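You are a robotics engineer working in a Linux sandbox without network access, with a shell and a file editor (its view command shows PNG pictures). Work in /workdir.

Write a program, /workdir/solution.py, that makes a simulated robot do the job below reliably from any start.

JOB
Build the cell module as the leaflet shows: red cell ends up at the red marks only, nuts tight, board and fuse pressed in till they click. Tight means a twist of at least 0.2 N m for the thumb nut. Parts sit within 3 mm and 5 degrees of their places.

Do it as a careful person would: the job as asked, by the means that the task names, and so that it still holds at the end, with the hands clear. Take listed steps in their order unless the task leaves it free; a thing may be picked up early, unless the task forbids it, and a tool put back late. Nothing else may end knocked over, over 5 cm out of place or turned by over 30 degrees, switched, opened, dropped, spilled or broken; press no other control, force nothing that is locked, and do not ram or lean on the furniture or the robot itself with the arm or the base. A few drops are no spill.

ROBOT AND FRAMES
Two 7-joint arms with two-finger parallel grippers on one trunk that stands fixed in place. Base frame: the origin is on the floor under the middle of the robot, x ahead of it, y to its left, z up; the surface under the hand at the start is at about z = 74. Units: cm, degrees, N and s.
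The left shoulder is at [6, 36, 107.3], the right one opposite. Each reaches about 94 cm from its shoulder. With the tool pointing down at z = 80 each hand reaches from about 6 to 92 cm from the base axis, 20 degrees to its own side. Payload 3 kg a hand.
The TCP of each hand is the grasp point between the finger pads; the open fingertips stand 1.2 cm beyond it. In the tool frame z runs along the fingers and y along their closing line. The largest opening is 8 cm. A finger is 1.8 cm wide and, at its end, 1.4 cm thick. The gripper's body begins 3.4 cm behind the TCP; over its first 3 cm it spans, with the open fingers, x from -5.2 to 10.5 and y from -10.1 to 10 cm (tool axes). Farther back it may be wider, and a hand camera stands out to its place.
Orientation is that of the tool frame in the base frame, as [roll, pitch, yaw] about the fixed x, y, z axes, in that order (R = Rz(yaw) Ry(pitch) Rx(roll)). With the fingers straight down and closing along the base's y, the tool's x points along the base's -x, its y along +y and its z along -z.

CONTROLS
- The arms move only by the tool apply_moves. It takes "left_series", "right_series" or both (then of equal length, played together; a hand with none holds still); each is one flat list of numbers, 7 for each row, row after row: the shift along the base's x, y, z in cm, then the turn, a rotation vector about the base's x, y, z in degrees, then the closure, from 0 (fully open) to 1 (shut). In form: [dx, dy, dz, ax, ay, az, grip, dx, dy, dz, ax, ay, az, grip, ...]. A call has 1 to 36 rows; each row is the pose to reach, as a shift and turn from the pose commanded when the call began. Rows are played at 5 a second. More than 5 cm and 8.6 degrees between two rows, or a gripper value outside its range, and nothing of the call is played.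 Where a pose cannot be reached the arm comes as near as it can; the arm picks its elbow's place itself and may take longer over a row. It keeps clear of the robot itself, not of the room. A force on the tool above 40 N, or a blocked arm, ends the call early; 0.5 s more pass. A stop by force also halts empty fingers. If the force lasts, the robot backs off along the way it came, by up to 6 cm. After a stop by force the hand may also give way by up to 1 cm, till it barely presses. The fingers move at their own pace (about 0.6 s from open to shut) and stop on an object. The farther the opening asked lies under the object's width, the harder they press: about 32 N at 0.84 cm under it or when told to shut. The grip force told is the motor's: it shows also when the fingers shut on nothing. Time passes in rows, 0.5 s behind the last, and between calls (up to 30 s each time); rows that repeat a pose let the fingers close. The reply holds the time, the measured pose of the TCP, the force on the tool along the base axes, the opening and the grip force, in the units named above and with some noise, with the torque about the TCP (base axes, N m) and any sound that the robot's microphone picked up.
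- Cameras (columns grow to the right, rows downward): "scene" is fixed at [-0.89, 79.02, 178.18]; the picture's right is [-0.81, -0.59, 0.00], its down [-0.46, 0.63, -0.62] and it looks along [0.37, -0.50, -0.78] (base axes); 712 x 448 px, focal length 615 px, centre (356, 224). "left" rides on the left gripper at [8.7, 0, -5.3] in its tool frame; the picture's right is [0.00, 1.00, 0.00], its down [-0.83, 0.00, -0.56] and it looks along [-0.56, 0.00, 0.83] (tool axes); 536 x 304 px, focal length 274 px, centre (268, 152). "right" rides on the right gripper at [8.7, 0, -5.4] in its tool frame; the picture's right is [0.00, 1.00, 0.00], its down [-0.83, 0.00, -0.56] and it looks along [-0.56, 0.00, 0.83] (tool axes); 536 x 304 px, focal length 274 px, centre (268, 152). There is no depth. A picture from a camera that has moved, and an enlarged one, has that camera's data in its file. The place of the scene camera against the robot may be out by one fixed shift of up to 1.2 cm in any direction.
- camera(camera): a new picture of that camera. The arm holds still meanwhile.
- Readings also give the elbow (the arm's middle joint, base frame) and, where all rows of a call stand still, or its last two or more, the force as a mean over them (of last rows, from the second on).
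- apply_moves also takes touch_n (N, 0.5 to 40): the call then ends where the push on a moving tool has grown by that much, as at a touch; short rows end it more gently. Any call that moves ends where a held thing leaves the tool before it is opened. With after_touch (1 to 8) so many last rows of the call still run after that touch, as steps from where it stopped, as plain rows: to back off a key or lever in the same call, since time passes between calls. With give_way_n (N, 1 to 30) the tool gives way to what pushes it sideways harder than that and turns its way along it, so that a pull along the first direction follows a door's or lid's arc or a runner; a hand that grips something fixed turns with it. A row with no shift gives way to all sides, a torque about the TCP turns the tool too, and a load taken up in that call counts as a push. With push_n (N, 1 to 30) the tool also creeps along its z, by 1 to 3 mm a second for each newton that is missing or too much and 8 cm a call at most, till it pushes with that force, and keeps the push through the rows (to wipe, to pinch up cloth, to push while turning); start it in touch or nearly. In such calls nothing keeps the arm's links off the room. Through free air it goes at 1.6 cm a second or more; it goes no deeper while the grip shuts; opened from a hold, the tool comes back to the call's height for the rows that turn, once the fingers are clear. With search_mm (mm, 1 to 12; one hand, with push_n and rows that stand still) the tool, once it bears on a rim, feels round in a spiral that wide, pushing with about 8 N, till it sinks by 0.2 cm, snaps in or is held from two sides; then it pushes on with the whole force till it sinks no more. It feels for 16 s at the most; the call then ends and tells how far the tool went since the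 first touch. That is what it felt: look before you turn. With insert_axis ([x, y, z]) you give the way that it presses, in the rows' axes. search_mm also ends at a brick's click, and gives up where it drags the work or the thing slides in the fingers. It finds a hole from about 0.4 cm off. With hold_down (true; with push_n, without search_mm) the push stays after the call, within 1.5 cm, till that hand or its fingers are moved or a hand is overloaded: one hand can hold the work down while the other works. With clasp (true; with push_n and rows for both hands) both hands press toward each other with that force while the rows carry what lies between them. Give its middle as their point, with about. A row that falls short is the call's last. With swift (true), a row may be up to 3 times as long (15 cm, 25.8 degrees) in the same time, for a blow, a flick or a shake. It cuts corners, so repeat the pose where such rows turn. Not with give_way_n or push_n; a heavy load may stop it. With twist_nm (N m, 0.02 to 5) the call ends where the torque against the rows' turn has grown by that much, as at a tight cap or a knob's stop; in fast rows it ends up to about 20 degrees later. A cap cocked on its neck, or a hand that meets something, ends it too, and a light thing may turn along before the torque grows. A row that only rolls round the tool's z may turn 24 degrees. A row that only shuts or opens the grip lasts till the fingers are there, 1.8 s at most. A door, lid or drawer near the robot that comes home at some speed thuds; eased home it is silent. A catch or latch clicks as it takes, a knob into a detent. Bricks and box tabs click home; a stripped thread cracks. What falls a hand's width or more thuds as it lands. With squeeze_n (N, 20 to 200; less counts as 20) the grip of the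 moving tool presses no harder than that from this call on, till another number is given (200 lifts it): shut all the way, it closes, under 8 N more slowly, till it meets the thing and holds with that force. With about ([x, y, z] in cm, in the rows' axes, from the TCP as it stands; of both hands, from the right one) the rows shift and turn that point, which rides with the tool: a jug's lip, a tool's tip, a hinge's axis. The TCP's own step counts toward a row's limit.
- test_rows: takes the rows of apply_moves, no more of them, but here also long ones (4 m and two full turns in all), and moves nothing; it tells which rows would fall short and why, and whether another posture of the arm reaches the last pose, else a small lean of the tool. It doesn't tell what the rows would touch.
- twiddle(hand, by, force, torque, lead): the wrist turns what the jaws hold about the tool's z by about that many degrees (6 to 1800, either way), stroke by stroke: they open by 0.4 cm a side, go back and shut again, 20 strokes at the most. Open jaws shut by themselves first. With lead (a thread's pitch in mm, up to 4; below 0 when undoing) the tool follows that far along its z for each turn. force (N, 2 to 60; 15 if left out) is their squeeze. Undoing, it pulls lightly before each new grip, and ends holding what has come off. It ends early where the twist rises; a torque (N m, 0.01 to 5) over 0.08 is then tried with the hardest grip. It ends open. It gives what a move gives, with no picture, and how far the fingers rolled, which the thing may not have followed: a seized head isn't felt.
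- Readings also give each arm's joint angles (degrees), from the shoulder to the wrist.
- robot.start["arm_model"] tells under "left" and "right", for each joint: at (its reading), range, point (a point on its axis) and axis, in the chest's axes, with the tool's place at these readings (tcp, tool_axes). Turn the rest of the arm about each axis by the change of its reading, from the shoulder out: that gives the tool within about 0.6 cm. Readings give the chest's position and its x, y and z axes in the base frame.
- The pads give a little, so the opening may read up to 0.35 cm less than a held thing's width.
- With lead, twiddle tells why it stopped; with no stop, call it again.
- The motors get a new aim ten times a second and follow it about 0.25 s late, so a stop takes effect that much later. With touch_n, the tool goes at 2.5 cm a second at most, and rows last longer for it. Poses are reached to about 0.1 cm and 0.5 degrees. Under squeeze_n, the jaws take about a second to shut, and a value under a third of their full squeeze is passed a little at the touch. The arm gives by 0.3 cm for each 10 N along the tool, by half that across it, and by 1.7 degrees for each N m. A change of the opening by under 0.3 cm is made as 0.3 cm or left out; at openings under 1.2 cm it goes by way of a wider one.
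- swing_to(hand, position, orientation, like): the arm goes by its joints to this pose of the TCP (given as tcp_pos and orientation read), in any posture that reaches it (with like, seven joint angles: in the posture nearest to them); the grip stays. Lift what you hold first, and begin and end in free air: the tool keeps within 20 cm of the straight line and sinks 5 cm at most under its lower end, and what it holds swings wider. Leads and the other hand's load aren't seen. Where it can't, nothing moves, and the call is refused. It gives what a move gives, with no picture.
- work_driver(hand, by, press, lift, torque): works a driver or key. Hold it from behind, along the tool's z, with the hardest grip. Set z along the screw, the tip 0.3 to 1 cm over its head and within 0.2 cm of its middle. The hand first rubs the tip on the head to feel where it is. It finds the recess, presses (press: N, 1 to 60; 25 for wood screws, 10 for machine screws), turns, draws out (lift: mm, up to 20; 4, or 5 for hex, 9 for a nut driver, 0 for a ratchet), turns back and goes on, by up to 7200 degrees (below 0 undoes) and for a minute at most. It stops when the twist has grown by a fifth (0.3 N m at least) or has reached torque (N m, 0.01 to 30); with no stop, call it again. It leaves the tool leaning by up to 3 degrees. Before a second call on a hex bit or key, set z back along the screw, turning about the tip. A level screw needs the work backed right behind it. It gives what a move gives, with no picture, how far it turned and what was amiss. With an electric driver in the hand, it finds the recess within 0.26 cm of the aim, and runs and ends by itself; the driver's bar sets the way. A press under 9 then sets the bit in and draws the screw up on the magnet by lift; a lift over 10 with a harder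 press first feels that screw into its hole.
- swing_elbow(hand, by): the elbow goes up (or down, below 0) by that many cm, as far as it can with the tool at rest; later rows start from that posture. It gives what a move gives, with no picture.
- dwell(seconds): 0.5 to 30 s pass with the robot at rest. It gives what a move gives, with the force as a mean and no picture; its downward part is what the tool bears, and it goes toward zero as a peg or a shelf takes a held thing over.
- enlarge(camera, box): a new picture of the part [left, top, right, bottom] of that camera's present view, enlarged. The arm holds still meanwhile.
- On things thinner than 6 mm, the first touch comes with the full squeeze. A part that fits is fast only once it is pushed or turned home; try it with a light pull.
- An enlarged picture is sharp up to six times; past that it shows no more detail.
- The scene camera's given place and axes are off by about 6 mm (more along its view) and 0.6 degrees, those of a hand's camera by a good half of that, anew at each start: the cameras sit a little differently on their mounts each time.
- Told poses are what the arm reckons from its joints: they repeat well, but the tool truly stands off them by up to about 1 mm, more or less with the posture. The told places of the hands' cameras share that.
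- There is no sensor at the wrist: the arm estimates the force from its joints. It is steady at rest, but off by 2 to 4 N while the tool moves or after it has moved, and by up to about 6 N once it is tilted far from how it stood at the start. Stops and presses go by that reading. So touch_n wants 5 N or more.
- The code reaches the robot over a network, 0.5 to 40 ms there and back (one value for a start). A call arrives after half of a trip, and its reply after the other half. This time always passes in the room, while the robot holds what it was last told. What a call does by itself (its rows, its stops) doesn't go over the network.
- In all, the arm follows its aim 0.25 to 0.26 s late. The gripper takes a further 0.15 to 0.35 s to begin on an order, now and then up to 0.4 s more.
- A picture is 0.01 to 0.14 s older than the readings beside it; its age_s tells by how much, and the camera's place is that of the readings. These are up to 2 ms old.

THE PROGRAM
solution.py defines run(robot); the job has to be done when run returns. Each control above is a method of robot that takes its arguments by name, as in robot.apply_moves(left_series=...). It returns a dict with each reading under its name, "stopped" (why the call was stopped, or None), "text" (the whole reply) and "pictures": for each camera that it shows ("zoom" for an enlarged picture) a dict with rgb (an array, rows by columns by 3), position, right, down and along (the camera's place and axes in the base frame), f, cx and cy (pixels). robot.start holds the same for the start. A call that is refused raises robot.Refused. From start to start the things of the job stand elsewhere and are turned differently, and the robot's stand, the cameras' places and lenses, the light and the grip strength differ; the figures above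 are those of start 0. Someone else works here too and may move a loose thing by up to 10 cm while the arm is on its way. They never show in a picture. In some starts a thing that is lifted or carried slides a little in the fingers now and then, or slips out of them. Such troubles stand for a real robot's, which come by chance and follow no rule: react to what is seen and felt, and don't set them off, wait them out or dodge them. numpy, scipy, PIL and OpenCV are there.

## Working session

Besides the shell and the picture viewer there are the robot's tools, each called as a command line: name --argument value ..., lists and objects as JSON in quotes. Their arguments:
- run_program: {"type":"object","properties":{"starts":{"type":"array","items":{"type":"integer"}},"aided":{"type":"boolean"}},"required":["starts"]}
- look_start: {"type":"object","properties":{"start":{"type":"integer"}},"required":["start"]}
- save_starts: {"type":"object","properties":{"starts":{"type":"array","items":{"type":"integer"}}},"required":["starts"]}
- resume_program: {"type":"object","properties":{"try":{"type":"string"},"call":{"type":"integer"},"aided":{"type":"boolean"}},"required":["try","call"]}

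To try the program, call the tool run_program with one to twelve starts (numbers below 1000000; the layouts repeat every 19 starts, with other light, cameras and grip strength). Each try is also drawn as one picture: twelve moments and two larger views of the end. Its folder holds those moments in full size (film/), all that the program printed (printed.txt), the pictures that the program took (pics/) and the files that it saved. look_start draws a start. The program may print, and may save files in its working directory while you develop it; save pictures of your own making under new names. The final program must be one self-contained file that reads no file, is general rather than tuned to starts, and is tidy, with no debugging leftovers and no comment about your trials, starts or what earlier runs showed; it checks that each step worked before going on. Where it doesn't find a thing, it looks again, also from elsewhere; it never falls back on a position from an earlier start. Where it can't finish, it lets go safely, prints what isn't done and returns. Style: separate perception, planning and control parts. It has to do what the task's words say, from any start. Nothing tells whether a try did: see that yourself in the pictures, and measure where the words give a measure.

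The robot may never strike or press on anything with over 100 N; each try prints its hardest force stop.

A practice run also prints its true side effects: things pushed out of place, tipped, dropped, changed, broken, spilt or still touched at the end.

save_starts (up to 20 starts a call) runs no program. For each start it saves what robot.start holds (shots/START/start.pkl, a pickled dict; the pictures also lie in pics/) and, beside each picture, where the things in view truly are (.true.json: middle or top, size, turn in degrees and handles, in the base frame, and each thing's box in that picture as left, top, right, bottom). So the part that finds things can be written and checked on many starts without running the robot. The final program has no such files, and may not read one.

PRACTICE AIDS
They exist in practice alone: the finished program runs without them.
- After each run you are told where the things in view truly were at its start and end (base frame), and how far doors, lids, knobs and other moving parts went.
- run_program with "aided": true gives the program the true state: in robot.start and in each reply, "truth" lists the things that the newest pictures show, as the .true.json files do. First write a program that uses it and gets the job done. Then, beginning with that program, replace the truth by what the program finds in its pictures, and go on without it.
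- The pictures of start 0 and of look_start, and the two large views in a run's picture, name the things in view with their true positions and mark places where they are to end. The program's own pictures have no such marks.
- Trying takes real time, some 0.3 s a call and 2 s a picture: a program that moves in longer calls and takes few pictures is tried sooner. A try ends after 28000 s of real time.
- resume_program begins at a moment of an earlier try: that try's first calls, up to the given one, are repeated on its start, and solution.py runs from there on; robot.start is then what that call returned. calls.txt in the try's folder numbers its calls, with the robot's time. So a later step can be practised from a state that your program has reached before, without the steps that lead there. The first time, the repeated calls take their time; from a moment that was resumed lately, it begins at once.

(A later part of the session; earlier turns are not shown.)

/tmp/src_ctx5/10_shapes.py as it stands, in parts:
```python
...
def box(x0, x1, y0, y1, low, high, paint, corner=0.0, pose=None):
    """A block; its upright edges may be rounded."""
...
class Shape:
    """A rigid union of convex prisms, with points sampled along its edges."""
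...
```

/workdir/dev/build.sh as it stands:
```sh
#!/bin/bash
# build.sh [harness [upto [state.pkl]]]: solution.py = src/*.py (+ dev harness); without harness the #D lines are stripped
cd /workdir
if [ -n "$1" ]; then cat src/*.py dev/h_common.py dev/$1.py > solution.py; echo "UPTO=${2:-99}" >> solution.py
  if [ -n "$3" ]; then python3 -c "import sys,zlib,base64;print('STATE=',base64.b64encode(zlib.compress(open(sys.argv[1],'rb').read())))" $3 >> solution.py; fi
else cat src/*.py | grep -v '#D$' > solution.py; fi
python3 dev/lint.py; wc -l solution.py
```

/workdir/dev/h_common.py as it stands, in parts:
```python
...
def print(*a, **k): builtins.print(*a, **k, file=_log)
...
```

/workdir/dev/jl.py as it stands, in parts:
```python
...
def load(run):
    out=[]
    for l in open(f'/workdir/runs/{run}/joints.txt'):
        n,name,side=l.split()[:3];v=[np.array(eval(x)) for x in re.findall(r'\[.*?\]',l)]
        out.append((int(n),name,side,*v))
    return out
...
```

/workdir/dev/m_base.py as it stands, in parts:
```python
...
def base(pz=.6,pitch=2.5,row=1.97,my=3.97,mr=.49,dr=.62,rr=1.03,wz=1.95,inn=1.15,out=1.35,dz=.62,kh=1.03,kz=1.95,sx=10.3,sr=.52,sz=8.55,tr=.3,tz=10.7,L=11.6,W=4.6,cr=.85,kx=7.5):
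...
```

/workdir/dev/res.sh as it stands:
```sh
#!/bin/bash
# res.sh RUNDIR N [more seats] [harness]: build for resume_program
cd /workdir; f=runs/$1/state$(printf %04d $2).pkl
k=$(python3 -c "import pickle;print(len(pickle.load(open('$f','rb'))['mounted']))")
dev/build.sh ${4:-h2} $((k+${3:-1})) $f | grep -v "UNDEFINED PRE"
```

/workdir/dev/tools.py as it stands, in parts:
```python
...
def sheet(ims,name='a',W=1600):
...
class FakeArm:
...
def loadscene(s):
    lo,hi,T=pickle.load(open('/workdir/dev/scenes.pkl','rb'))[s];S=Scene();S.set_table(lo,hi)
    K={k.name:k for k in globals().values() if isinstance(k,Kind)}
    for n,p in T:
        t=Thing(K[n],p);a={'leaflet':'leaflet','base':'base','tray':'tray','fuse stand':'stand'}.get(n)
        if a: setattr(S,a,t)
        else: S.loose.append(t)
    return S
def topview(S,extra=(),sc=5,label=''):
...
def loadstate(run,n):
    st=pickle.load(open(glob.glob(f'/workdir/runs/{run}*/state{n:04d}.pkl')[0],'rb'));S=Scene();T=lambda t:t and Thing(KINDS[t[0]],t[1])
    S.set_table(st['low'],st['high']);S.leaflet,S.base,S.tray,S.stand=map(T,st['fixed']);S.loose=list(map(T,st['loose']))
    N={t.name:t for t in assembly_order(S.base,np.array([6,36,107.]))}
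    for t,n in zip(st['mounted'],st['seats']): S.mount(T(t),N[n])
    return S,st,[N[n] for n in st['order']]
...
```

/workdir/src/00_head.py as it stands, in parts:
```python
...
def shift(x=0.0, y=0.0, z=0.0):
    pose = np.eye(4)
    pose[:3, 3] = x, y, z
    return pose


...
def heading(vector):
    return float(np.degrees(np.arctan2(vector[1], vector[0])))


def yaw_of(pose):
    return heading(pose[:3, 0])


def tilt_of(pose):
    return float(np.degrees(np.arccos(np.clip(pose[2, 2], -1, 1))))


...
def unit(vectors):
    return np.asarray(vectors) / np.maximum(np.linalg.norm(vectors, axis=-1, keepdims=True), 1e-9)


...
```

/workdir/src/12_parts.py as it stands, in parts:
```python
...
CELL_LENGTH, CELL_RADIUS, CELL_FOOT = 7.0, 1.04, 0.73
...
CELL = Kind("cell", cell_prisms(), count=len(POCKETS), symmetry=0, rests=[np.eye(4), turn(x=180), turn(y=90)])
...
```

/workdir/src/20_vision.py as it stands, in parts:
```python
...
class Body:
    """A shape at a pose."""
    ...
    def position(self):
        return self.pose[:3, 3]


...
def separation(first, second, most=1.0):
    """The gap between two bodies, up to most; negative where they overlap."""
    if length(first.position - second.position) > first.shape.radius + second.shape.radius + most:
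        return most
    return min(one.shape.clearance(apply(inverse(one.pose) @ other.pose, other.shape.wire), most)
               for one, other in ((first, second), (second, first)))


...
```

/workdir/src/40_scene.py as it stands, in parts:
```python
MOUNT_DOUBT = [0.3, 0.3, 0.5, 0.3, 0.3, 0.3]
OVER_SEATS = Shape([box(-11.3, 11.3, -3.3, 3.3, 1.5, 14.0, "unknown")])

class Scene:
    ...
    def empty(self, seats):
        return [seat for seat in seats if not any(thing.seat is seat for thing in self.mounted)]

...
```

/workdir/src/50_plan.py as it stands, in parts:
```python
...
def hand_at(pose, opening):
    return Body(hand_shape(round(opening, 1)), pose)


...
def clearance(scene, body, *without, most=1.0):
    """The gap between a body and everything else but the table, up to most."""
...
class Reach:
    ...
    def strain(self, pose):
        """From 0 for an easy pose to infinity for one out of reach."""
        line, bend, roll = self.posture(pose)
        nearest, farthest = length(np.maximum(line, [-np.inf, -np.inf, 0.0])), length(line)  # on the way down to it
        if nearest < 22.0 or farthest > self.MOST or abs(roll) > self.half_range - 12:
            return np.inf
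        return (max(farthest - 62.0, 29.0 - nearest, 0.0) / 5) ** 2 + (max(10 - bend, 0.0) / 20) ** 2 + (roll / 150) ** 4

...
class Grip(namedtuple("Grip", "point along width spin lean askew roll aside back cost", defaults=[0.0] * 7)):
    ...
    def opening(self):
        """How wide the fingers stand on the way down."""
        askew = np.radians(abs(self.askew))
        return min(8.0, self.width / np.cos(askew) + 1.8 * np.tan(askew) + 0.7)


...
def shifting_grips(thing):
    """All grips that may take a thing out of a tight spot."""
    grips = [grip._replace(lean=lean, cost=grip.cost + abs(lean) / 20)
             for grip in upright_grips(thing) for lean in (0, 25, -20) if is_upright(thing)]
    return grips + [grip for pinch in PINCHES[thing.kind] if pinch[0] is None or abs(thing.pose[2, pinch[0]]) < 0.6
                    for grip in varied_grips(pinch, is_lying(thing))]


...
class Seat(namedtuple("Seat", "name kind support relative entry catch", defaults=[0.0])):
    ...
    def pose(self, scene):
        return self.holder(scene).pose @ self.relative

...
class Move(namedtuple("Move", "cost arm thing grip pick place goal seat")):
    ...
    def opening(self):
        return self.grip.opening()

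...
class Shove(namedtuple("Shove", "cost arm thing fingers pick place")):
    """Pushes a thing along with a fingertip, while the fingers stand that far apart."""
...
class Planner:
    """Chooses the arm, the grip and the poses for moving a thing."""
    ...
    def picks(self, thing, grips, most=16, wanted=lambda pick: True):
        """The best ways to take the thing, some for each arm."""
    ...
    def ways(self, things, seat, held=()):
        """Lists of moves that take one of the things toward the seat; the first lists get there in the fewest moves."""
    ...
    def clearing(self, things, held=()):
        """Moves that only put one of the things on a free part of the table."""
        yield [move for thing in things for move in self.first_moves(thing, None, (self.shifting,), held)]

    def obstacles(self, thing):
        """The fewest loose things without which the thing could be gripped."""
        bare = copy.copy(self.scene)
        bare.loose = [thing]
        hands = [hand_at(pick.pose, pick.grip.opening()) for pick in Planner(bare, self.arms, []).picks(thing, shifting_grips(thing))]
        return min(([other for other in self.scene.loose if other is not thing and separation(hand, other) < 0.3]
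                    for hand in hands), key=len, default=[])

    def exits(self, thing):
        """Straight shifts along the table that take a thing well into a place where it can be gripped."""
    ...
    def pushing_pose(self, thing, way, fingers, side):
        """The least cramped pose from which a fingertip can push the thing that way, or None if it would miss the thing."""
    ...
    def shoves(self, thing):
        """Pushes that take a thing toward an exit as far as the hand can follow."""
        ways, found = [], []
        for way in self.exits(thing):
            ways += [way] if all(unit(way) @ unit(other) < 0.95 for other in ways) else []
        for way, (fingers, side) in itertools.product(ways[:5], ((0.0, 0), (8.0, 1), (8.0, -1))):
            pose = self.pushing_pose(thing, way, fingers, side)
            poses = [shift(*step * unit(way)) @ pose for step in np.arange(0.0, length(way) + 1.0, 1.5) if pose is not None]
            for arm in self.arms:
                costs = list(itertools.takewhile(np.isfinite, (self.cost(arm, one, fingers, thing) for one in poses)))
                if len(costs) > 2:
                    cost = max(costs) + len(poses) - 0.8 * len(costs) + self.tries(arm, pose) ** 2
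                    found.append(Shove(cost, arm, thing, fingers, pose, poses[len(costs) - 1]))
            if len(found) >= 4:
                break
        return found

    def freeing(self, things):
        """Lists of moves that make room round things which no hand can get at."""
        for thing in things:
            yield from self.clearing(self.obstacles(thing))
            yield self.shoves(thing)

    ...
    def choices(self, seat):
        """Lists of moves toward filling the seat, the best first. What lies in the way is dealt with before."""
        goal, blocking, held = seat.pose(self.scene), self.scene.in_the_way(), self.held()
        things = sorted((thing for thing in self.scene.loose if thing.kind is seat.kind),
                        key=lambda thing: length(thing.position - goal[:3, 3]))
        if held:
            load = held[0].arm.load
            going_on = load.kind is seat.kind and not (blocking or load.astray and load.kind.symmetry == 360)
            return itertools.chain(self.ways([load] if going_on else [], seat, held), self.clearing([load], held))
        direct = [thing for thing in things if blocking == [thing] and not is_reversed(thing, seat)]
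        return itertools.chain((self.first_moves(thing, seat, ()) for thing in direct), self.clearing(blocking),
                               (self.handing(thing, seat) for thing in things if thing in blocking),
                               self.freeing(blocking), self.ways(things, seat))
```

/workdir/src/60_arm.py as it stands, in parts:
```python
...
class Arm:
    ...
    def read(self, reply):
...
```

```bash
cd /workdir && grep -n "loose\|Looking\|== [78]" runs/075_start76/log.txt | cut -c1-330 | head -12; python3 - <<'E'
import pickle,numpy as np
np.set_printoptions(precision=1,suppress=True)
for f in ('075_start76/state0388.pkl','080_start76/state0455.pkl'):
    st=pickle.load(open('runs/'+f,'rb'))
    print([(n,p[:3,3],round(p[2,2],2)) for n,p in st['loose'] if n=='cell'],st['low'],st['high'],[a['load'] and (a['load'][1][:3,3],a['load'][1][:3,2]) for a in st['arms']])
E
grep -n "^4[0-3][0-9] " runs/080_start76/joints.txt | tail -16 | cut -c1-170
```

```text
12:Looking again for the cell, which slipped out of the fingers.
16:   loose [('clamp bar', 45.0, -22.1, 74.0, 0), ('long strip', 30.4, -1.7, 74.0, 0), ('short strip', 34.3, -21.5, 74.0, 0), ('cell', 56.2, 6.8, 75.0, 89), ('cell', 55.0, 17.3, 75.1, 88), ('cell', 50.6, 36.2, 77.9, 0), ('cell', 46.6, 31.2, 77.9, 0), ('cell', 36.3, 12.3, 77.5, 0), ('cell', 36.8, 29.0, 77.9, 0), ('cell', 30.3, 31
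44:Looking again for the seat of the cell 5 of the long row.
47:   loose [('clamp bar', 44.9, -22.0, 74.0, 0), ('long strip', 30.4, -1.7, 74.0, 0), ('short strip', 34.3, -21.4, 74.0, 0), ('cell', 56.2, 6.8, 75.1, 89), ('cell', 55.0, 17.3, 75.1, 88), ('cell', 50.6, 36.2, 77.9, 0), ('cell', 36.8, 29.0, 77.9, 0), ('cell', 30.3, 31.6, 77.5, 0), ('cell', 45.8, 35.2, 77.9, 180), ('cell', 41.7, 
50:Looking again for the cell, which slipped out of the fingers.
53:   loose [('clamp bar', 44.9, -22.1, 74.0, 0), ('long strip', 30.4, -1.7, 74.0, 0), ('short strip', 34.3, -21.5, 74.0, 0), ('cell', 56.2, 6.7, 75.1, 89), ('cell', 55.0, 17.3, 75.1, 88), ('cell', 52.7, 40.3, 75.1, 91), ('cell', 50.6, 36.3, 77.9, 0), ('cell', 30.3, 31.6, 77.5, 0), ('cell', 36.8, 29.0, 77.8, 0), ('cell', 45.8, 3
97:== 7  cell 6 of the short row call 342 real 861
106:== 8  cell 5 of the short row call 368 real 894
116:Looking again for the way of the left arm, which was held up.
127:Looking again for a way that the robot takes (row 1 steps farther than a row can; nothing moved).
145:Looking again for the way of the left arm, which was held up.
154:Looking again for the way of the left arm, which was held up.
[('cell', array([56.2,  6.7, 75.1]), np.float64(0.02)), ('cell', array([55. , 17.3, 75.1]), np.float64(0.04)), ('cell', array([38.7, 21.2, 77.9]), np.float64(-1.0)), ('cell', array([37.8, 25.1, 77.9]), np.float64(-1.0))] [ 25. -50.] [78.3 53.3] [(array([52. ,  1.5, 88.4]), array([-0.2,  0.6,  0.8])), None]
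[('cell', array([ 35.9, -39.4,  75.1]), np.float64(-0.03)), ('cell', array([56.2,  6.8, 75. ]), np.float64(0.01)), ('cell', array([55. , 17.3, 75. ]), np.float64(0.0)), ('cell', array([38.7, 21.3, 77.9]), np.float64(-1.0)), ('cell', array([37.7, 25.1, 77.9]), np.float64(-1.0))] [ 25. -50.] [78.3 53.3] [None, None]
27:416 apply_moves left [110.5, 20.4, -125.5, 137.7, 94.3, 19.2, -207.3] [9.99, 27.5, 138.6] [59.21, 52.33, 111.46] [130.7, -23.1, 76.2]
28:417 swing_to left [96.9, 0.1, -114.0, 112.1, 0.0, 67.9, -17.0] [13.89, 38.41, 138.9] [59.26, 52.38, 111.39] [-180.0, 0.0, -179.8]
29:418 swing_to left [82.1, 8.6, -100.4, 106.2, 3.0, 68.0, -19.1] [14.51, 33.9, 138.8] [61.82, 52.03, 117.78] [172.2, 5.2, 179.3]
30:419 swing_to left [57.9, 4.7, -74.4, 106.3, -1.3, 67.7, -16.3] [15.31, 36.18, 138.62] [62.2, 52.35, 115.1] [173.2, 2.9, 179.3]
31:420 swing_to left [35.0, 6.0, -52.1, 106.1, 0.2, 67.9, -17.0] [16.6, 36.49, 138.19] [62.4, 52.65, 112.7] [175.0, 0.8, 179.9]
32:421 swing_to left [10.2, 5.8, -27.2, 106.4, 0.0, 67.6, -16.9] [17.0, 37.9, 138.0] [62.39, 52.97, 110.99] [177.2, 0.0, 180.0]
33:422 swing_to left [-16.3, 5.9, -0.7, 106.2, 0.0, 67.8, -17.1] [16.91, 39.3, 137.9] [62.4, 53.25, 110.44] [179.9, 0.1, 179.9]
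34:425 apply_moves left [7.3, -8.6, 21.8, 143.5, 14.5, 32.0, -1.3] [8.49, 32.59, 139.69] [49.37, 11.6, 99.87] [-173.1, 12.3, 161.7]
35:426 apply_moves left [52.6, 38.4, 13.7, 99.3, -48.2, 21.1, 64.3] [20.2, 14.21, 127.09] [36.12, -31.43, 89.15] [-176.0, 28.7, 141.8]
36:427 apply_moves left [57.8, 47.2, 13.3, 86.3, -48.2, 25.0, 63.3] [19.7, 10.7, 122.91] [34.2, -37.33, 87.6] [-176.8, 30.1, 139.3]
37:430 apply_moves left [62.9, 60.0, 5.9, 79.1, -52.6, 18.1, 70.3] [19.6, 7.6, 116.01] [34.25, -37.41, 76.6] [-177.2, 30.6, 139.2]
38:431 apply_moves left [62.4, 61.1, 6.1, 78.4, -52.5, 17.2, 69.6] [19.9, 7.6, 115.42] [34.34, -37.34, 75.84] [-176.6, 30.4, 139.0]
39:432 apply_moves left [62.1, 61.2, 6.7, 78.3, -52.0, 17.9, 68.7] [20.01, 7.6, 115.29] [34.33, -37.35, 75.84] [-176.8, 30.0, 138.8]
40:433 apply_moves left [57.0, 47.4, 14.1, 86.3, -49.1, 24.9, 63.3] [19.89, 10.82, 122.8] [34.29, -37.3, 87.58] [-176.8, 30.2, 138.9]
41:436 apply_moves left [-0.3, -9.0, 26.7, 117.3, 14.1, 92.5, 23.5] [8.31, 32.31, 139.71] [42.6, 11.94, 112.63] [-179.9, -23.7, -179.8]
42:439 apply_moves left [-12.0, -18.3, 13.3, 127.0, 3.9, 95.3, -1.1] [4.09, 33.69, 139.79] [42.57, 33.76, 112.53] [180.0, -24.4, 179.7]
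```

View /workdir/runs/080_start76/film.png

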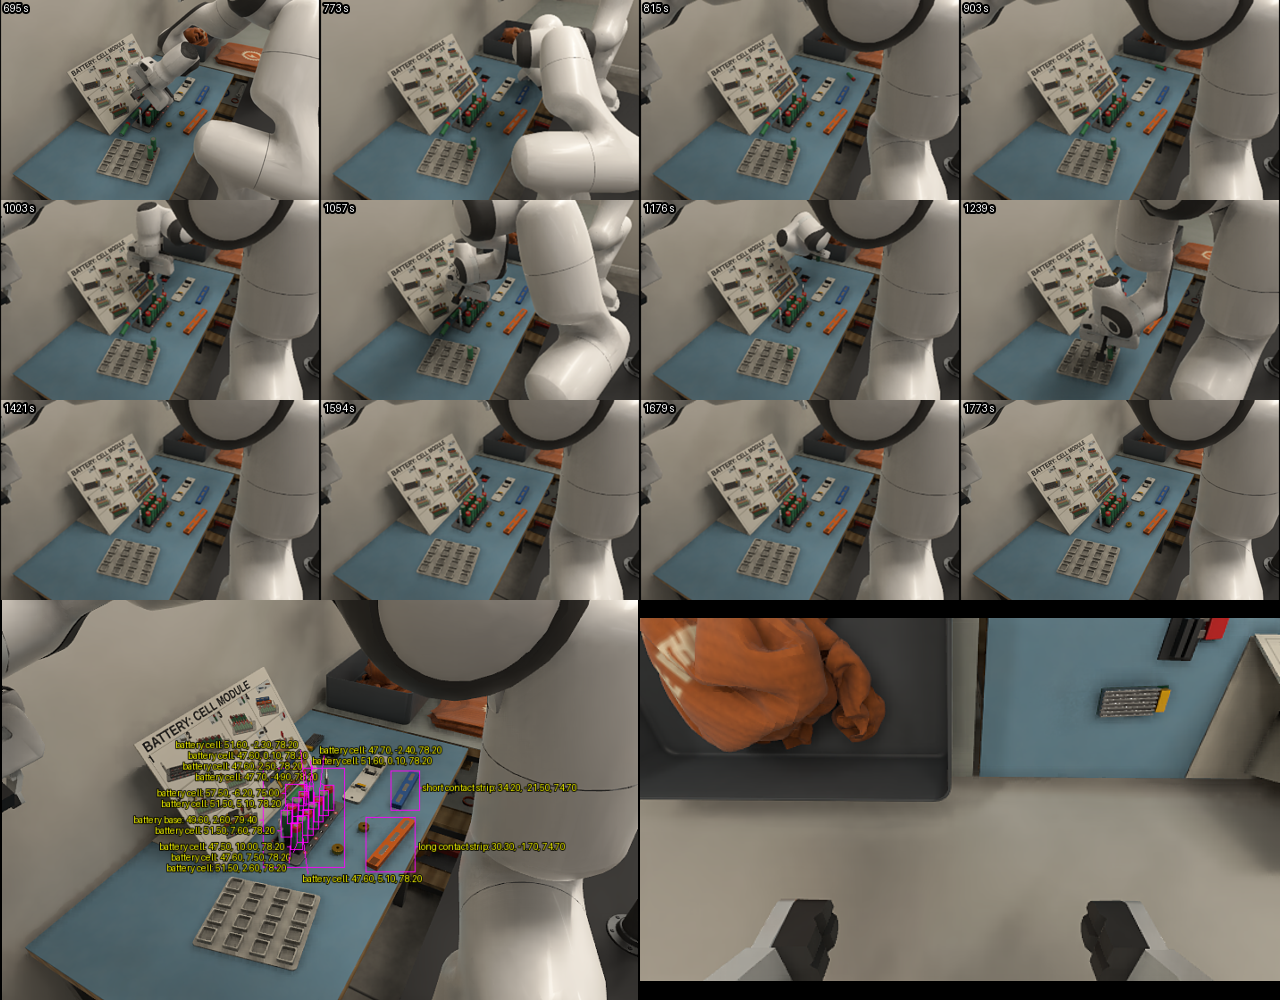

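```bash
cd /workdir && cat dev/t_stuck.py; grep -n "^def \|^class " dev/tools.py; ls runs/080_start76/*.pkl | grep state | tr '\n' ' '; nproc
```

```text
exec(open('/workdir/dev/tools.py').read())
ims=[]
CASES=[('036_start11',477),('047_start28',519),('047_start33',993),('047_start31',960),('048_start21',539)]
for run,n in CASES:
    S,st,seats=loadstate(run,n);arms=[FakeArm(s) for s in('left','right')]
    for t in S.loose:
        keep_on_table(t)
        if t.kind is LONG_STRIP and run[:3]=='048': t.pose=t.pose@shift(z=1.38)@turn(x=180)
    seat=S.empty(seats)[0];T=[t for t in S.loose if t.kind is seat.kind]
    print(run,seat.name,[(t.position.round(1),round(tilt_of(t.pose))) for t in T]);t0=time.time()
    P=Planner(S,arms,[]);ms=next(P.choices(seat),[]);ex=[]
    for m in ms[:2]:
        print('  ',len(ms),type(m).__name__,round(m.cost,1),m.arm.side,m.pick[:3,3],m.place[:3,3],m.opening(),round(tilt_of(m.place)),'%.1fs'%(time.time()-t0))
    for m in ms[:1]: ex+=[hand_at(m.pick,m.opening()),hand_at(m.place,m.opening())]+([hand_at(m.goal.pose,4)] if isinstance(getattr(m,'goal',0),Pick) else [])
    ims.append(topview(S,ex,sc=7,label=run))
sheet(ims)
4:def loadpic(run,n,mount=None):
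8:def loadlog(s): return pickle.load(open(glob.glob(f'/workdir/runs/00[67]_start{s}/log.pkl')[0],'rb'))
9:def draw(pic,bodies,others=(),sc=2,crop=True,rot=True,gamma=0.75):
20:def sheet(ims,name='a',W=1600):
31:def ortho(pic,pose,xr,yr,s=40,gamma=0.65):
40:def refine(maker,par,free,groups,iters=5,reach0=8,spacing=.25,verbose=True,mounts=False):
67:def calib(s,side,extra=(),verbose=True):
79:def toolpose(r,side):
81:def wire(pic,bodies,sc=2,col=(0,255,0),im=None):
88:class FakeArm:
92:def loadscene(s):
100:def topview(S,extra=(),sc=5,label=''):
114:def loadstate(run,n):
120:def runpics(run,st,nums):
runs/080_start76/state0388.pkl runs/080_start76/state0455.pkl runs/080_start76/state0474.pkl runs/080_start76/state0498.pkl runs/080_start76/state0522.pkl runs/080_start76/state0547.pkl runs/080_start76/state0571.pkl runs/080_start76/state0599.pkl runs/080_start76/state0628.pkl runs/080_start76/state0653.pkl runs/080_start76/state0677.pkl runs/080_start76/state0704.pkl runs/080_start76/state0715.pkl runs/080_start76/state0728.pkl runs/080_start76/state0755.pkl runs/080_start76/state0782.pkl runs/080_start76/state0812.pkl runs/080_start76/state0839.pkl runs/080_start76/state0866.pkl runs/080_start76/state0896.pkl runs/080_start76/state0923.pkl 2
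```

```bash
cd /workdir && sed -n 88,120p dev/tools.py; cat > dev/t_stuck2.py <<'E'
exec(open('/workdir/dev/tools.py').read())
ims=[]
for run,n in [('080_start76',715),('080_start76',755)]:
    S,st,seats=loadstate(run,n);arms=[FakeArm(s) for s in('left','right')]
    seat=S.empty(seats)[0];T=[t for t in S.loose if t.kind is seat.kind]
    print(run,seat.name,[(t.position.round(1),round(tilt_of(t.pose)),round(heading(t.pose[:3,2]))) for t in T], S.leaflet.position, yaw_of(S.leaflet.pose));t0=time.time()
    P=Planner(S,arms,[]);t=T[0]
    print('picks',len(P.picks(t,shifting_grips(t))),'exits',[w.round(1) for w in P.exits(t)][:12],time.time()-t0)
    m=S.mounted;S.mounted={}
    print('empty module: picks',[(round(p.cost,1),p.arm.side) for p in Planner(S,arms,[]).picks(t,shifting_grips(t))][:3],time.time()-t0)
    S.mounted=m
    ims.append(topview(S,[],sc=9,label=run))
sheet(ims)
E
python3 dev/t_stuck2.py; grep -n -A8 "^LEAFLET" src/12_parts.py
```

```text
class FakeArm:
    def __init__(s,side):
        st=pickle.load(open('/workdir/shots/0/start.pkl','rb'));s.side=side;s.parked=False;s.load=None
        s.reach=Reach(st['arm_model'][side],np.array(st['chest position']))
def loadscene(s):
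    lo,hi,T=pickle.load(open('/workdir/dev/scenes.pkl','rb'))[s];S=Scene();S.set_table(lo,hi)
    K={k.name:k for k in globals().values() if isinstance(k,Kind)}
    for n,p in T:
        t=Thing(K[n],p);a={'leaflet':'leaflet','base':'base','tray':'tray','fuse stand':'stand'}.get(n)
        if a: setattr(S,a,t)
        else: S.loose.append(t)
    return S
def topview(S,extra=(),sc=5,label=''):
    lo,hi=S.low-3,S.high+3;im=np.full((int((hi[0]-lo[0])*sc),int((hi[1]-lo[1])*sc),3),60,np.uint8)
    px=lambda p:np.int32(np.round(np.column_stack([(hi[1]-p[:,1])*sc,(hi[0]-p[:,0])*sc])*8))
    cv2.fillConvexPoly(im,px(np.array([[S.low[0],S.low[1]],[S.low[0],S.high[1]],[S.high[0],S.high[1]],[S.high[0],S.low[1]]])),(162,135,102),shift=3)
    L=[]
    for t in S.things():
        for p in t.shape.prisms:
            c=apply(t.pose@p.pose,[(*o,z) for o in p.outline for z in(p.low,p.high)]);L.append((c[:,2].max(),c,p.paint))
    for _,c,pa in sorted(L,key=lambda x:x[0]): cv2.fillConvexPoly(im,cv2.convexHull(px(c)),PAINTS[pa][0][::-1],cv2.LINE_AA,3)
    for t in extra:
        for p in t.shape.prisms[:-1]:
            c=apply(t.pose@p.pose,[(*o,z) for o in p.outline for z in(p.low,p.high)]);cv2.polylines(im,[cv2.convexHull(px(c))],True,(0,255,255),1,cv2.LINE_AA,3)
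    cv2.putText(im,str(label),(4,16),0,.6,(0,255,255),2);return im
KINDS={k.name:k for k in list(globals().values()) if isinstance(k,Kind)}
def loadstate(run,n):
    st=pickle.load(open(glob.glob(f'/workdir/runs/{run}*/state{n:04d}.pkl')[0],'rb'));S=Scene();T=lambda t:t and Thing(KINDS[t[0]],t[1])
    S.set_table(st['low'],st['high']);S.leaflet,S.base,S.tray,S.stand=map(T,st['fixed']);S.loose=list(map(T,st['loose']))
    N={t.name:t for t in assembly_order(S.base,np.array([6,36,107.]))}
    for t,n in zip(st['mounted'],st['seats']): S.mount(T(t),N[n])
    return S,st,[N[n] for n in st['order']]
def runpics(run,st,nums):
080_start76 cell 1 of the short row [(array([56. ,  6.7, 75.1]), 90, -90)] [58.492  1.715 74.133] -0.1608714153246922
picks 0 exits [array([ -0.7, -21. ,   0. ])] 22.6740665435791
empty module: picks [(np.float64(1.1), 'left'), (np.float64(1.2), 'left'), (np.float64(1.3), 'left')] 24.357688426971436
080_start76 cell 1 of the short row [(array([57.6, -6.1, 75. ]), 90, -90)] [58.524  1.698 74.127] -0.08201834552025024
picks 0 exits [array([-3.4, -8.3,  0. ]), array([-2.8, -8.6,  0. ]), array([-2.2, -8.7,  0. ]), array([ -2.1, -11.8,   0. ])] 17.738892316818237
empty module: picks [] 27.901567935943604
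123:LEAFLET = Kind("leaflet", leaflet_prisms(), spacing=0.5)
124-BASE = Kind("base", base_prisms(), spacing=0.25)
125-TRAY = Kind("tray", tray_prisms(), symmetry=180, spacing=0.4)
126-BAR = Kind("clamp bar", bar_prisms())
127-LONG_STRIP = Kind("long strip", long_strip_prisms())
128-SHORT_STRIP = Kind("short strip", strip_prisms(7.55, -2 * PITCH, "blue"), symmetry=180)
129-CELL = Kind("cell", cell_prisms(), count=len(POCKETS), symmetry=0, rests=[np.eye(4), turn(x=180), turn(y=90)])
130-BOARD = Kind("board", board_prisms(), spacing=0.15)
131-STAND = Kind("fuse stand", stand_prisms(), symmetry=180, spacing=0.12)
```

View /workdir/v/a.png

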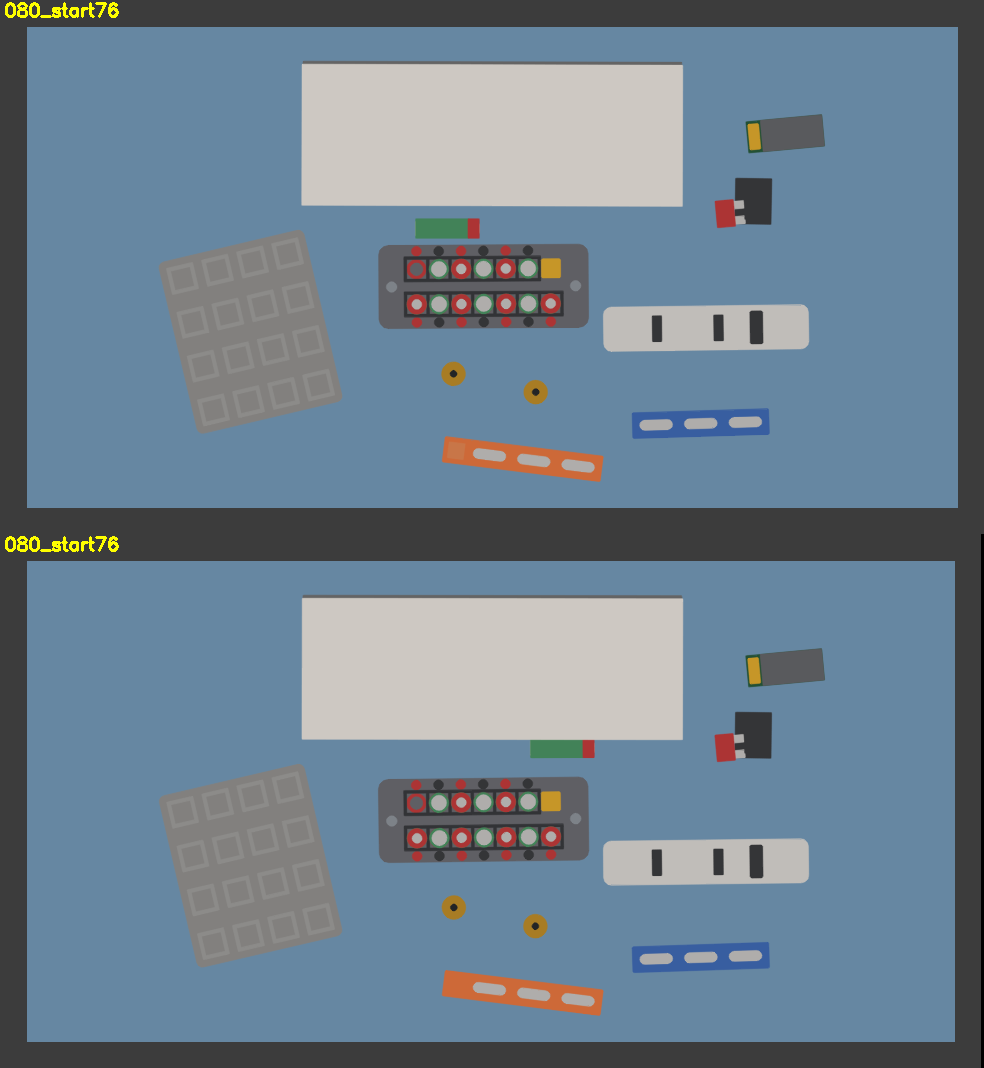

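```bash
cd /workdir && sed -n '/^def leaflet_prisms/,/^$/p' src/12_parts.py; cat > dev/t_stuck3.py <<'E'
exec(open('/workdir/dev/tools.py').read())
S,st,seats=loadstate('080_start76',755);arms=[FakeArm(s) for s in('left','right')]
t=[t for t in S.loose if t.kind is CELL][0]
for way in (np.array([-3.4,-8.3,0]),np.array([-2.1,-11.8,0]),np.array([-0.1,-12,0]),np.array([-0.1,12,0])):
  for fingers,side in ((0.0,0),(8.0,1),(8.0,-1)):
    for seed in (0,1):
        P=Planner(S,arms,[]);P.failed=[Shove(0,None,t,0,np.eye(4),np.eye(4))]*seed;t0=time.time()
        pose=P.pushing_pose(t,way,fingers,side)
        if pose is None: print(way,fingers,side,None);continue
        print(way,fingers,side,pose[:3,3],round(tilt_of(pose)),np.array([clearance(S,hand_at(shift(*s*unit(way))@pose,fingers),t) for s in np.arange(0,12,1.5)]),np.array([a.reach.strain(pose) for a in arms]),round(time.time()-t0))
E
python3 dev/t_stuck3.py
```

```text
def leaflet_prisms():
    """The origin is the middle of its foot. It leans back toward x, and the space under it counts as filled."""
    return [box(0.0, 0.3, -21.1, 21.1, 0.15, 31.5, "paper", pose=turn(y=29.5)),
            Prism(np.array([(0.3, 0.0), (16.0, 0.0), (16.0, 27.4)]), -21.0, 21.0, "unknown", turn(x=90))]

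[-3.4 -8.3  0. ] 0.0 0 [58.51  -1.223 77.077] 160 [-1.216 -0.723 -0.23  -0.04  -0.314 -1.303 -0.28   0.412] [0.034 0.082] 20
[-3.4 -8.3  0. ] 0.0 0 [58.496 -1.245 77.043] 158 [-1.318 -0.824 -0.331 -0.141 -0.544 -1.132 -0.162  0.431] [0.036 0.07 ] 20
[-3.4 -8.3  0. ] 8.0 1 [59.947  1.985 79.619] 145 [-0.106  0.176  0.35   0.446  0.374 -0.117 -0.888 -0.075] [0.075 0.86 ] 20
[-3.4 -8.3  0. ] 8.0 1 [60.027  1.767 79.729] 142 [-0.14   0.286  0.32   0.41   0.357 -0.198 -0.913 -0.039] [0.072 1.345] 21
[-3.4 -8.3  0. ] 8.0 -1 None
[-3.4 -8.3  0. ] 8.0 -1 None
[ -2.1 -11.8   0. ] 0.0 0 [57.467 -0.846 77.081] 173 [-0.452 -0.225 -0.149 -0.075 -0.569 -0.95   0.139  0.694] [0.062 0.078] 21
[ -2.1 -11.8   0. ] 0.0 0 [57.441 -0.94  77.122] 170 [-0.426 -0.198 -0.139 -0.049 -0.763 -0.845  0.156  0.841] [0.063 0.07 ] 22
[ -2.1 -11.8   0. ] 8.0 1 [58.987  1.961 79.525] 144 [ 0.402  0.497  0.381  0.564  0.394 -0.078 -0.837 -0.069] [0.07  1.027] 20
[ -2.1 -11.8   0. ] 8.0 1 [58.956  1.912 79.625] 143 [ 0.389  0.617  0.514  0.687  0.483 -0.249 -0.666  0.218] [0.072 1.041] 18
[ -2.1 -11.8   0. ] 8.0 -1 [56.557 -4.952 77.913] 166 [ 0.088  0.316  0.429 -0.631 -1.215  0.175  0.714  1.   ] [0.021 0.164] 19
[ -2.1 -11.8   0. ] 8.0 -1 [56.362 -5.042 77.679] 170 [ 0.196  0.324  0.421 -0.856 -1.013  0.461  0.971  1.   ] [0.024 0.164] 19
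[ -0.1 -12.    0. ] 0.0 0 [56.668 -0.784 76.865] 168 [-0.087 -0.078 -0.081 -0.09  -0.1   -0.109 -0.119 -0.128] [0.054 0.076] 21
[ -0.1 -12.    0. ] 0.0 0 None
[ -0.1 -12.    0. ] 8.0 1 [57.85   2.286 79.035] 150 [ 0.467  0.473  0.581  0.452  0.349 -0.356 -0.488 -0.2  ] [0.085 0.194] 24
[ -0.1 -12.    0. ] 8.0 1 [56.247  3.263 77.926] 165 [ 0.399  0.408  0.418  0.427 -0.043 -0.636 -0.945  0.143] [0.136 0.026] 26
[ -0.1 -12.    0. ] 8.0 -1 [55.852 -4.912 78.144] 159 [ 0.416  0.356  0.435 -0.123 -0.915 -0.497 -0.133  0.482] [0.012 0.175] 23
[ -0.1 -12.    0. ] 8.0 -1 [55.955 -4.857 78.269] 158 [ 0.385  0.346  0.404 -0.019 -0.857 -0.541 -0.212  0.451] [0.011 0.176] 23
[-0.1 12.   0. ] 0.0 0 [ 57.537 -11.541  76.956] 148 [ 0.352  0.365 -0.585 -0.37  -1.215 -2.19  -2.214 -2.168] [0.356 4.168] 20
[-0.1 12.   0. ] 0.0 0 None
[-0.1 12.   0. ] 8.0 1 [56.616 -8.51  78.925] 138 [ 0.38   0.392  0.172 -0.737 -1.161 -0.287 -0.566 -0.467] [2.655 0.286] 28
[-0.1 12.   0. ] 8.0 1 None
[-0.1 12.   0. ] 8.0 -1 [ 56.826 -15.979  75.995] 171 [ 0.609  0.621  0.633  0.646  0.591 -0.606 -1.31  -0.233] [0.395 0.038] 23
[-0.1 12.   0. ] 8.0 -1 [ 56.862 -15.977  75.919] 172 [ 0.419  0.396  0.391  0.402  0.413 -0.216 -1.346 -0.645] [0.436 0.028] 23
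```

```bash
cd /workdir && python3 - <<'E'
import sys;sys.path.insert(0,'/workdir/dev');from ed import *
sub('50','''        ways, found = [], []
        for way in self.exits(thing):
            ways += [way] if all(unit(way) @ unit(other) < 0.95 for other in ways) else []
        for way, (fingers, side) in itertools.product(ways[:5], ((0.0, 0), (8.0, 1), (8.0, -1))):
''','''        ways, found = [], []
        for likeness, way in itertools.product((0.95, 0.995), self.exits(thing)):
            ways += [way] if all(unit(way) @ unit(other) < likeness for other in ways) else []
        for way, (fingers, side) in itertools.product(ways[:7], ((0.0, 0), (8.0, 1), (8.0, -1))):
''')
sub('50','''    def obstacles(self, thing):
        """The fewest loose things without which the thing could be gripped."""
        bare = copy.copy(self.scene)
        bare.loose = [thing]
        hands = [hand_at(pick.pose, pick.grip.opening()) for pick in Planner(bare, self.arms, []).picks(thing, shifting_grips(thing))]
        return min(([other for other in self.scene.loose if other is not thing and separation(hand, other) < 0.3]
                    for hand in hands), key=len, default=[])
''','''    def lone_picks(self, thing, *bodies):
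        """The ways to take the thing if the other loose things were gone, and those bodies were there."""
        bare = copy.copy(self.scene)
        bare.loose, bare.room = [thing], [*self.scene.room, *bodies]
        return Planner(bare, self.arms, []).picks(thing, shifting_grips(thing))

    def obstacles(self, thing):
        """The fewest loose things without which the thing could be gripped."""
        hands = [hand_at(pick.pose, pick.grip.opening()) for pick in self.lone_picks(thing)]
        return min(([other for other in self.scene.loose if other is not thing and separation(hand, other) < 0.3]
                    for hand in hands), key=len, default=[])

    def hemmed_in(self):
        """The loose things that no hand could get at once the base is full of cells."""
        cells = Body(ALL_CELLS, self.scene.base.pose)
        return [thing for thing in self.scene.loose if separation(thing, cells, 5.0) < 5.0 and not self.lone_picks(thing, cells)]
''')
sub('50','''                               self.freeing(blocking), self.ways(things, seat))''','''                               self.freeing(blocking), self.clearing(self.hemmed_in() if seat.kind is CELL else []),
                               self.ways(things, seat))''')
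sub('40','''OVER_SEATS = ''','''ALL_CELLS = Shape([box(-8.6, 8.6, -3.1, 3.1, CELL_FOOT, CELL_FOOT + CELL_LENGTH, "unknown")])
OVER_SEATS = ''')
E
grep -n -A22 "^def separation" src/10_shapes.py; tail -3 runs/080_start76/calls.txt; ls runs/075_start76/state0*.pkl | head -5
cat > dev/t_hem.py <<'E'
exec(open('/workdir/dev/tools.py').read())
arms=[FakeArm(s) for s in('left','right')]
for s in range(19):
    S=loadscene(s);t0=time.time();P=Planner(S,arms,[]);H=P.hemmed_in()
    print(s,[(t.kind.name,t.position.round(1),round(tilt_of(t.pose)),len(next(P.clearing([t])))) for t in H],round(time.time()-t0),flush=True)
E
timeout 560 python3 dev/t_hem.py
```

```text
929 1769.3 s test_rows
930 1771.6 s apply_moves
931 1772.5 s swing_to
runs/075_start76/state0057.pkl
runs/075_start76/state0071.pkl
runs/075_start76/state0094.pkl
runs/075_start76/state0119.pkl
runs/075_start76/state0143.pkl
0 [] 12
1 [] 1
2 [] 0
3 [] 0
4 [] 0
5 [] 1
6 [] 1
7 [] 0
8 [] 0
9 [] 0
10 [] 2
11 [] 1
12 [] 11
13 [] 0
14 [] 0
15 [] 3
16 [] 0
17 [] 11
18 [] 4
```

```bash
cd /workdir && dev/res.sh 080_start76 755 1
```

```text
2649 solution.py
```

resume_program --try "080_start76" --call 755 --aided true

```text
start 76: the program ran to its end; ended at 1686 s after 147 calls; force stops 0; side effects: none; picture: runs/081_start76/film.png
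truly, at the start (base frame, cm): battery base middle [49.6, 2.6, 79.4], turned -89.0 degrees; battery cell middle [46.5, 31.2, 77.9], turned 103.0 degrees; battery cell middle [37.7, 25.0, 77.9], turned 150.0 degrees; battery cell middle [52.3, 28.4, 77.9], turned -163.0 degrees; battery cell middle [41.7, 30.0, 77.9], turned -116.0 degrees; battery cell middle [30.2, 31.5, 77.5], turned -127.0 degrees; battery cell middle [48.3, 23.4, 77.9], turned -22.0 degrees; battery cell middle [36.3, 12.3, 77.5], turned -6.0 degrees; battery cell middle [50.5, 36.2, 77.9], turned 72.0 degrees; battery cell middle [38.6, 21.1, 77.9], turned 119.0 degrees; battery cell middle [54.9, 17.2, 75.0], turned -169.0 degrees; battery cell middle [42.6, 26.1, 77.9], turned -147.0 degrees; battery cell middle [36.8, 28.9, 77.9], turned -100.0 degrees; battery cell middle [45.6, 35.1, 77.9], turned -53.0 degrees; long contact strip middle [30.3, -1.7, 74.7], turned -97.0 degrees; short contact strip middle [34.2, -21.5, 74.7], turned -88.0 degrees
truly, at the end (base frame, cm): battery base middle [49.6, 2.6, 79.4], turned -89.0 degrees; battery cell middle [47.7, -4.9, 78.2], turned 59.0 degrees; battery cell middle [51.4, 7.5, 78.2], turned 136.0 degrees; battery cell middle [51.4, 10.0, 78.2], turned -62.0 degrees; battery cell middle [47.6, 7.5, 78.2], turned -145.0 degrees; battery cell middle [47.5, 10.0, 78.2], turned -150.0 degrees; battery cell middle [47.6, 2.5, 78.2], turned -54.0 degrees; battery cell middle [51.6, 0.1, 78.2], turned 169.0 degrees; battery cell middle [47.6, 0.1, 78.2], turned 28.0 degrees; battery cell middle [51.5, 2.6, 78.2], turned 105.0 degrees; battery cell middle [51.5, 5.1, 78.2], turned 116.0 degrees; battery cell middle [47.7, -2.4, 78.2], turned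 -176.0 degrees; battery cell middle [47.6, 5.1, 78.2], turned -129.0 degrees; battery cell middle [51.6, -2.3, 78.2], turned -98.0 degrees; long contact strip middle [30.3, -1.7, 74.7], turned -97.0 degrees; short contact strip middle [34.2, -21.5, 74.7], turned -88.0 degrees
END call 902 real 501 recoveries 2 ['blue strip']
```

```bash
cd /workdir && cut -c1-200 runs/081_start76/log.txt | grep -v "shares\|^ *\[.*\]$" | head -50; head -22 runs/075_start76/log.txt | cut -c1-150; dev/res.sh 075_start76 94 2
```

```text
== recover 1 call 755
   loose [('clamp bar', 45.0, -22.1, 74.0, 1), ('long strip', 30.4, -1.7, 74.0, 0), ('short strip', 34.3, -21.5, 74.0, 0), ('cell', 57.6, -7.3, 75.0, 90), ('board', 66.5, -30.9, 74.0, 0), ('fuse', 57.
== 12  cell 1 of the short row call 782 real 26
  strange 0.0  [1]  look cell 3 share 0.84 [-0.15 -0.    0.07] [57.44 -7.29 75.09] 90 [0.63]
== 12  cell 1 of the short row call 795 real 229
  shoved 8.0 [59.42  0.47 79.94] [58.03 -3.81 79.94] [58.25 -3.4  80.02]
Looking again for the cell, which had to be pushed free.
== recover 1 call 802
   loose [('clamp bar', 44.9, -22.0, 74.0, 1), ('long strip', 30.4, -1.7, 74.0, 0), ('short strip', 34.3, -21.4, 74.0, 0), ('cell', 56.6, -10.6, 75.0, 90), ('board', 66.5, -30.8, 74.0, 0), ('fuse', 57
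== 12  cell 1 of the short row call 826 real 405
  strange 0.0  [2]  look cell 3 share 0.81 [-0.13 -0.09  0.03] [ 56.43 -10.69  75.04] 89 [0.61]
  gripped right 7.09 [0. 0. 0.] 2 [ 7.  90.  -5.5  0.  -7.5  0.   0.   2. ] [ 0.01  0.01 -0.03]
   call 848 apply_moves STOP stopped in row 33 (right hand): touch | sound None
  put down True 0.44312481726753106
== 12  cell 1 of the short row call 850 real 457
  strange 0.0  [12]  look cell 3 share 0.85 [ 0.07  0.12 -0.01] [ 54.07 -36.54  75.04] 89 [0.59]
  gripped right 2.04 [0.  0.  2.4] 2 [  2.1 180.  -30.    0.    0.    0.    0.    0. ] [-0.04 -0.04  0.05]
  strange 0.0   call 873 apply_moves STOP stopped in row 10 (right hand): touch | sound None
  put down True 0.14139891751339917
== 12  cell 1 of the short row call 875 real 479
  strange 0.0  [14]  look cell 1 share 0.90 [-0.04  0.06 -0.03] [ 51.96 -28.61  77.46] 0 [0.41]
  gripped right 2.04 [0.  0.  3.4] None [ 2.1 60.   0.   0.   0.   0.   0.   0. ] [0.01 0.02 0.  ]
  seat False -0.12 [-0.8, 0.9, 0.3] [-0.04 -0.02]
   mounts [0.94 0.76 0.25 0.23 0.95 0.76 0.95 0.76 0.94 0.76 0.94 0.76 0.94 0.76 0.94 0.76 0.94 0.76]
calibrated right 3 0.95 [0.9  0.94 0.92] [-0.16 -0.22 -0.15 -0.18  0.61 -0.49] [49.56  2.63 74.  ] [-89.4   0. ]
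   unwind right [-58.9, -0.1, 41.9, 112.0, 0.2, 68.1, -17.1]
   mounts [0.9  0.74 0.9  0.74 0.9  0.74 0.9  0.74 0.9  0.74 0.9  0.74 0.9  0.74 0.9  0.74 0.9  0.74]
calibrated left 3 0.90 [0.95 0.96 0.95] [-0.01 -0.33 -0.31 -0.21 -0.05 -0.18] [49.57  2.59 74.  ] [-89.38   0.  ]
   shares [0.96 0.83 0.69 0.75 0.91 0.91 0.82 0.97 0.93 0.86 0.69 0.64 0.64 0.64 0.68 0.54 0.83 0.93 0.72 0.72]
   astray cell [(False, array([42.8, 26.4, 77.7]), 177, 381, np.float64(0.65)), (True, array([42.7, 26.2, 77.9]), 180, 443, np.float64(0.54))]
== 0  cell 7 of the long row call 57 real 308
  strange 0.0  [1]  look cell 1 share 0.76 [-0.1  -0.01 -0.03] [52.27 28.46 77.88] 0 [0.48]
  gripped left 2.04 [0.  0.  3.4] None [  2.1 -45.    0.    0.    0.    0.    0.    0. ] [0.02 0.04 0.  ]
   call 70 apply_moves STOP stopped in row 28 (left hand): the held thing left the tool; the commanded pose is now the measured one | sound thud
Looking again for the cell, which slipped out of the fingers.
== recover 1 call 71
   shares [0.95 0.92 0.69 0.63 0.74 0.87 0.81 0.98 0.94 0.87 0.69 0.63 0.62 0.65 0.68 0.54 0.81 0.93 0.73 0.76]
   astray cell [(False, array([42.8, 26.3, 77.7]), 177, 351, np.float64(0.59)), (True, array([42.7, 26.2, 77.9]), 180, 427, np.float64(0.54))]
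   loose [('clamp bar', 45.0, -22.1, 74.0, 0), ('long strip', 30.4, -1.7, 74.0, 0), ('short strip', 34.3, -21.5, 74.0, 0), ('cell', 56.2, 6.8, 75.0, 8
== 0  cell 7 of the long row call 94 real 421
  strange 0.0  [2]  look cell 1 share 0.86 [-0.13 -0.04 -0.04] [46.5  31.2  77.86] 0 [0.4]
  gripped left 2.04 [0.  0.  3.4] None [  2.1 -45.    0.    0.    0.    0.    0.    0. ] [ 0.06  0.   -0.01]
  [3]  place base 1 0.94 [ 0.06 -0.02  0.   -0.   -0.   -0.06]
  [4]  hold 0.98 [-0.02 -0.02 -0.01] [ 0.24 -0.46  0.  ]
  [5]  place base 1 0.94 [-0.01 -0.02  0.02  0.   -0.01 -0.09]
2649 solution.py
```

resume_program --try "075_start76" --call 94 --aided true

```text
start 76: the program ran to its end; ended at 310 s after 78 calls; force stops 0; side effects: none; picture: runs/082_start76/film.png
truly, at the start (base frame, cm): battery base middle [49.6, 2.6, 79.4], turned -89.0 degrees; battery cell middle [46.5, 31.2, 77.9], turned 103.0 degrees; battery cell middle [37.7, 25.0, 77.9], turned 150.0 degrees; battery cell middle [52.3, 28.4, 77.9], turned -163.0 degrees; battery cell middle [41.7, 30.0, 77.9], turned -116.0 degrees; battery cell middle [30.2, 31.5, 77.5], turned -127.0 degrees; battery cell middle [48.3, 23.4, 77.9], turned -22.0 degrees; battery cell middle [36.3, 12.3, 77.5], turned -6.0 degrees; battery cell middle [50.5, 36.2, 77.9], turned 72.0 degrees; battery cell middle [38.6, 21.1, 77.9], turned 119.0 degrees; battery cell middle [54.9, 17.2, 75.0], turned -169.0 degrees; battery cell middle [42.6, 26.1, 77.9], turned -147.0 degrees; battery cell middle [36.8, 28.9, 77.9], turned -100.0 degrees; battery cell middle [45.6, 35.1, 77.9], turned -53.0 degrees; long contact strip middle [30.3, -1.7, 74.7], turned -97.0 degrees; short contact strip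 middle [34.2, -21.5, 74.7], turned -88.0 degrees
truly, at the end (base frame, cm): battery base middle [49.6, 2.6, 79.4], turned -89.0 degrees; battery cell middle [47.7, -4.8, 78.2], turned 59.0 degrees; battery cell middle [37.7, 25.0, 77.9], turned 150.0 degrees; battery cell middle [52.4, -14.9, 75.1], turned 150.0 degrees; battery cell middle [41.7, 30.0, 77.9], turned -116.0 degrees; battery cell middle [30.2, 31.5, 77.5], turned -127.0 degrees; battery cell middle [48.3, 23.4, 77.9], turned -22.0 degrees; battery cell middle [36.3, 12.3, 77.5], turned -6.0 degrees; battery cell middle [50.5, 36.2, 77.9], turned 72.0 degrees; battery cell middle [38.6, 21.1, 77.9], turned 119.0 degrees; battery cell middle [54.9, 17.2, 75.0], turned -169.0 degrees; battery cell middle [47.7, -2.3, 78.2], turned -175.0 degrees; battery cell middle [36.8, 28.9, 77.9], turned -100.0 degrees; battery cell middle [45.7, 35.1, 77.9], turned -53.0 degrees; long contact strip middle [30.3, -1.7, 74.7], turned -97.0 degrees; short contact strip middle [34.2, -21.5, 74.7], turned -88.0 degrees
END call 172 real 116 recoveries 0 ['cell 5 of the long row']
```

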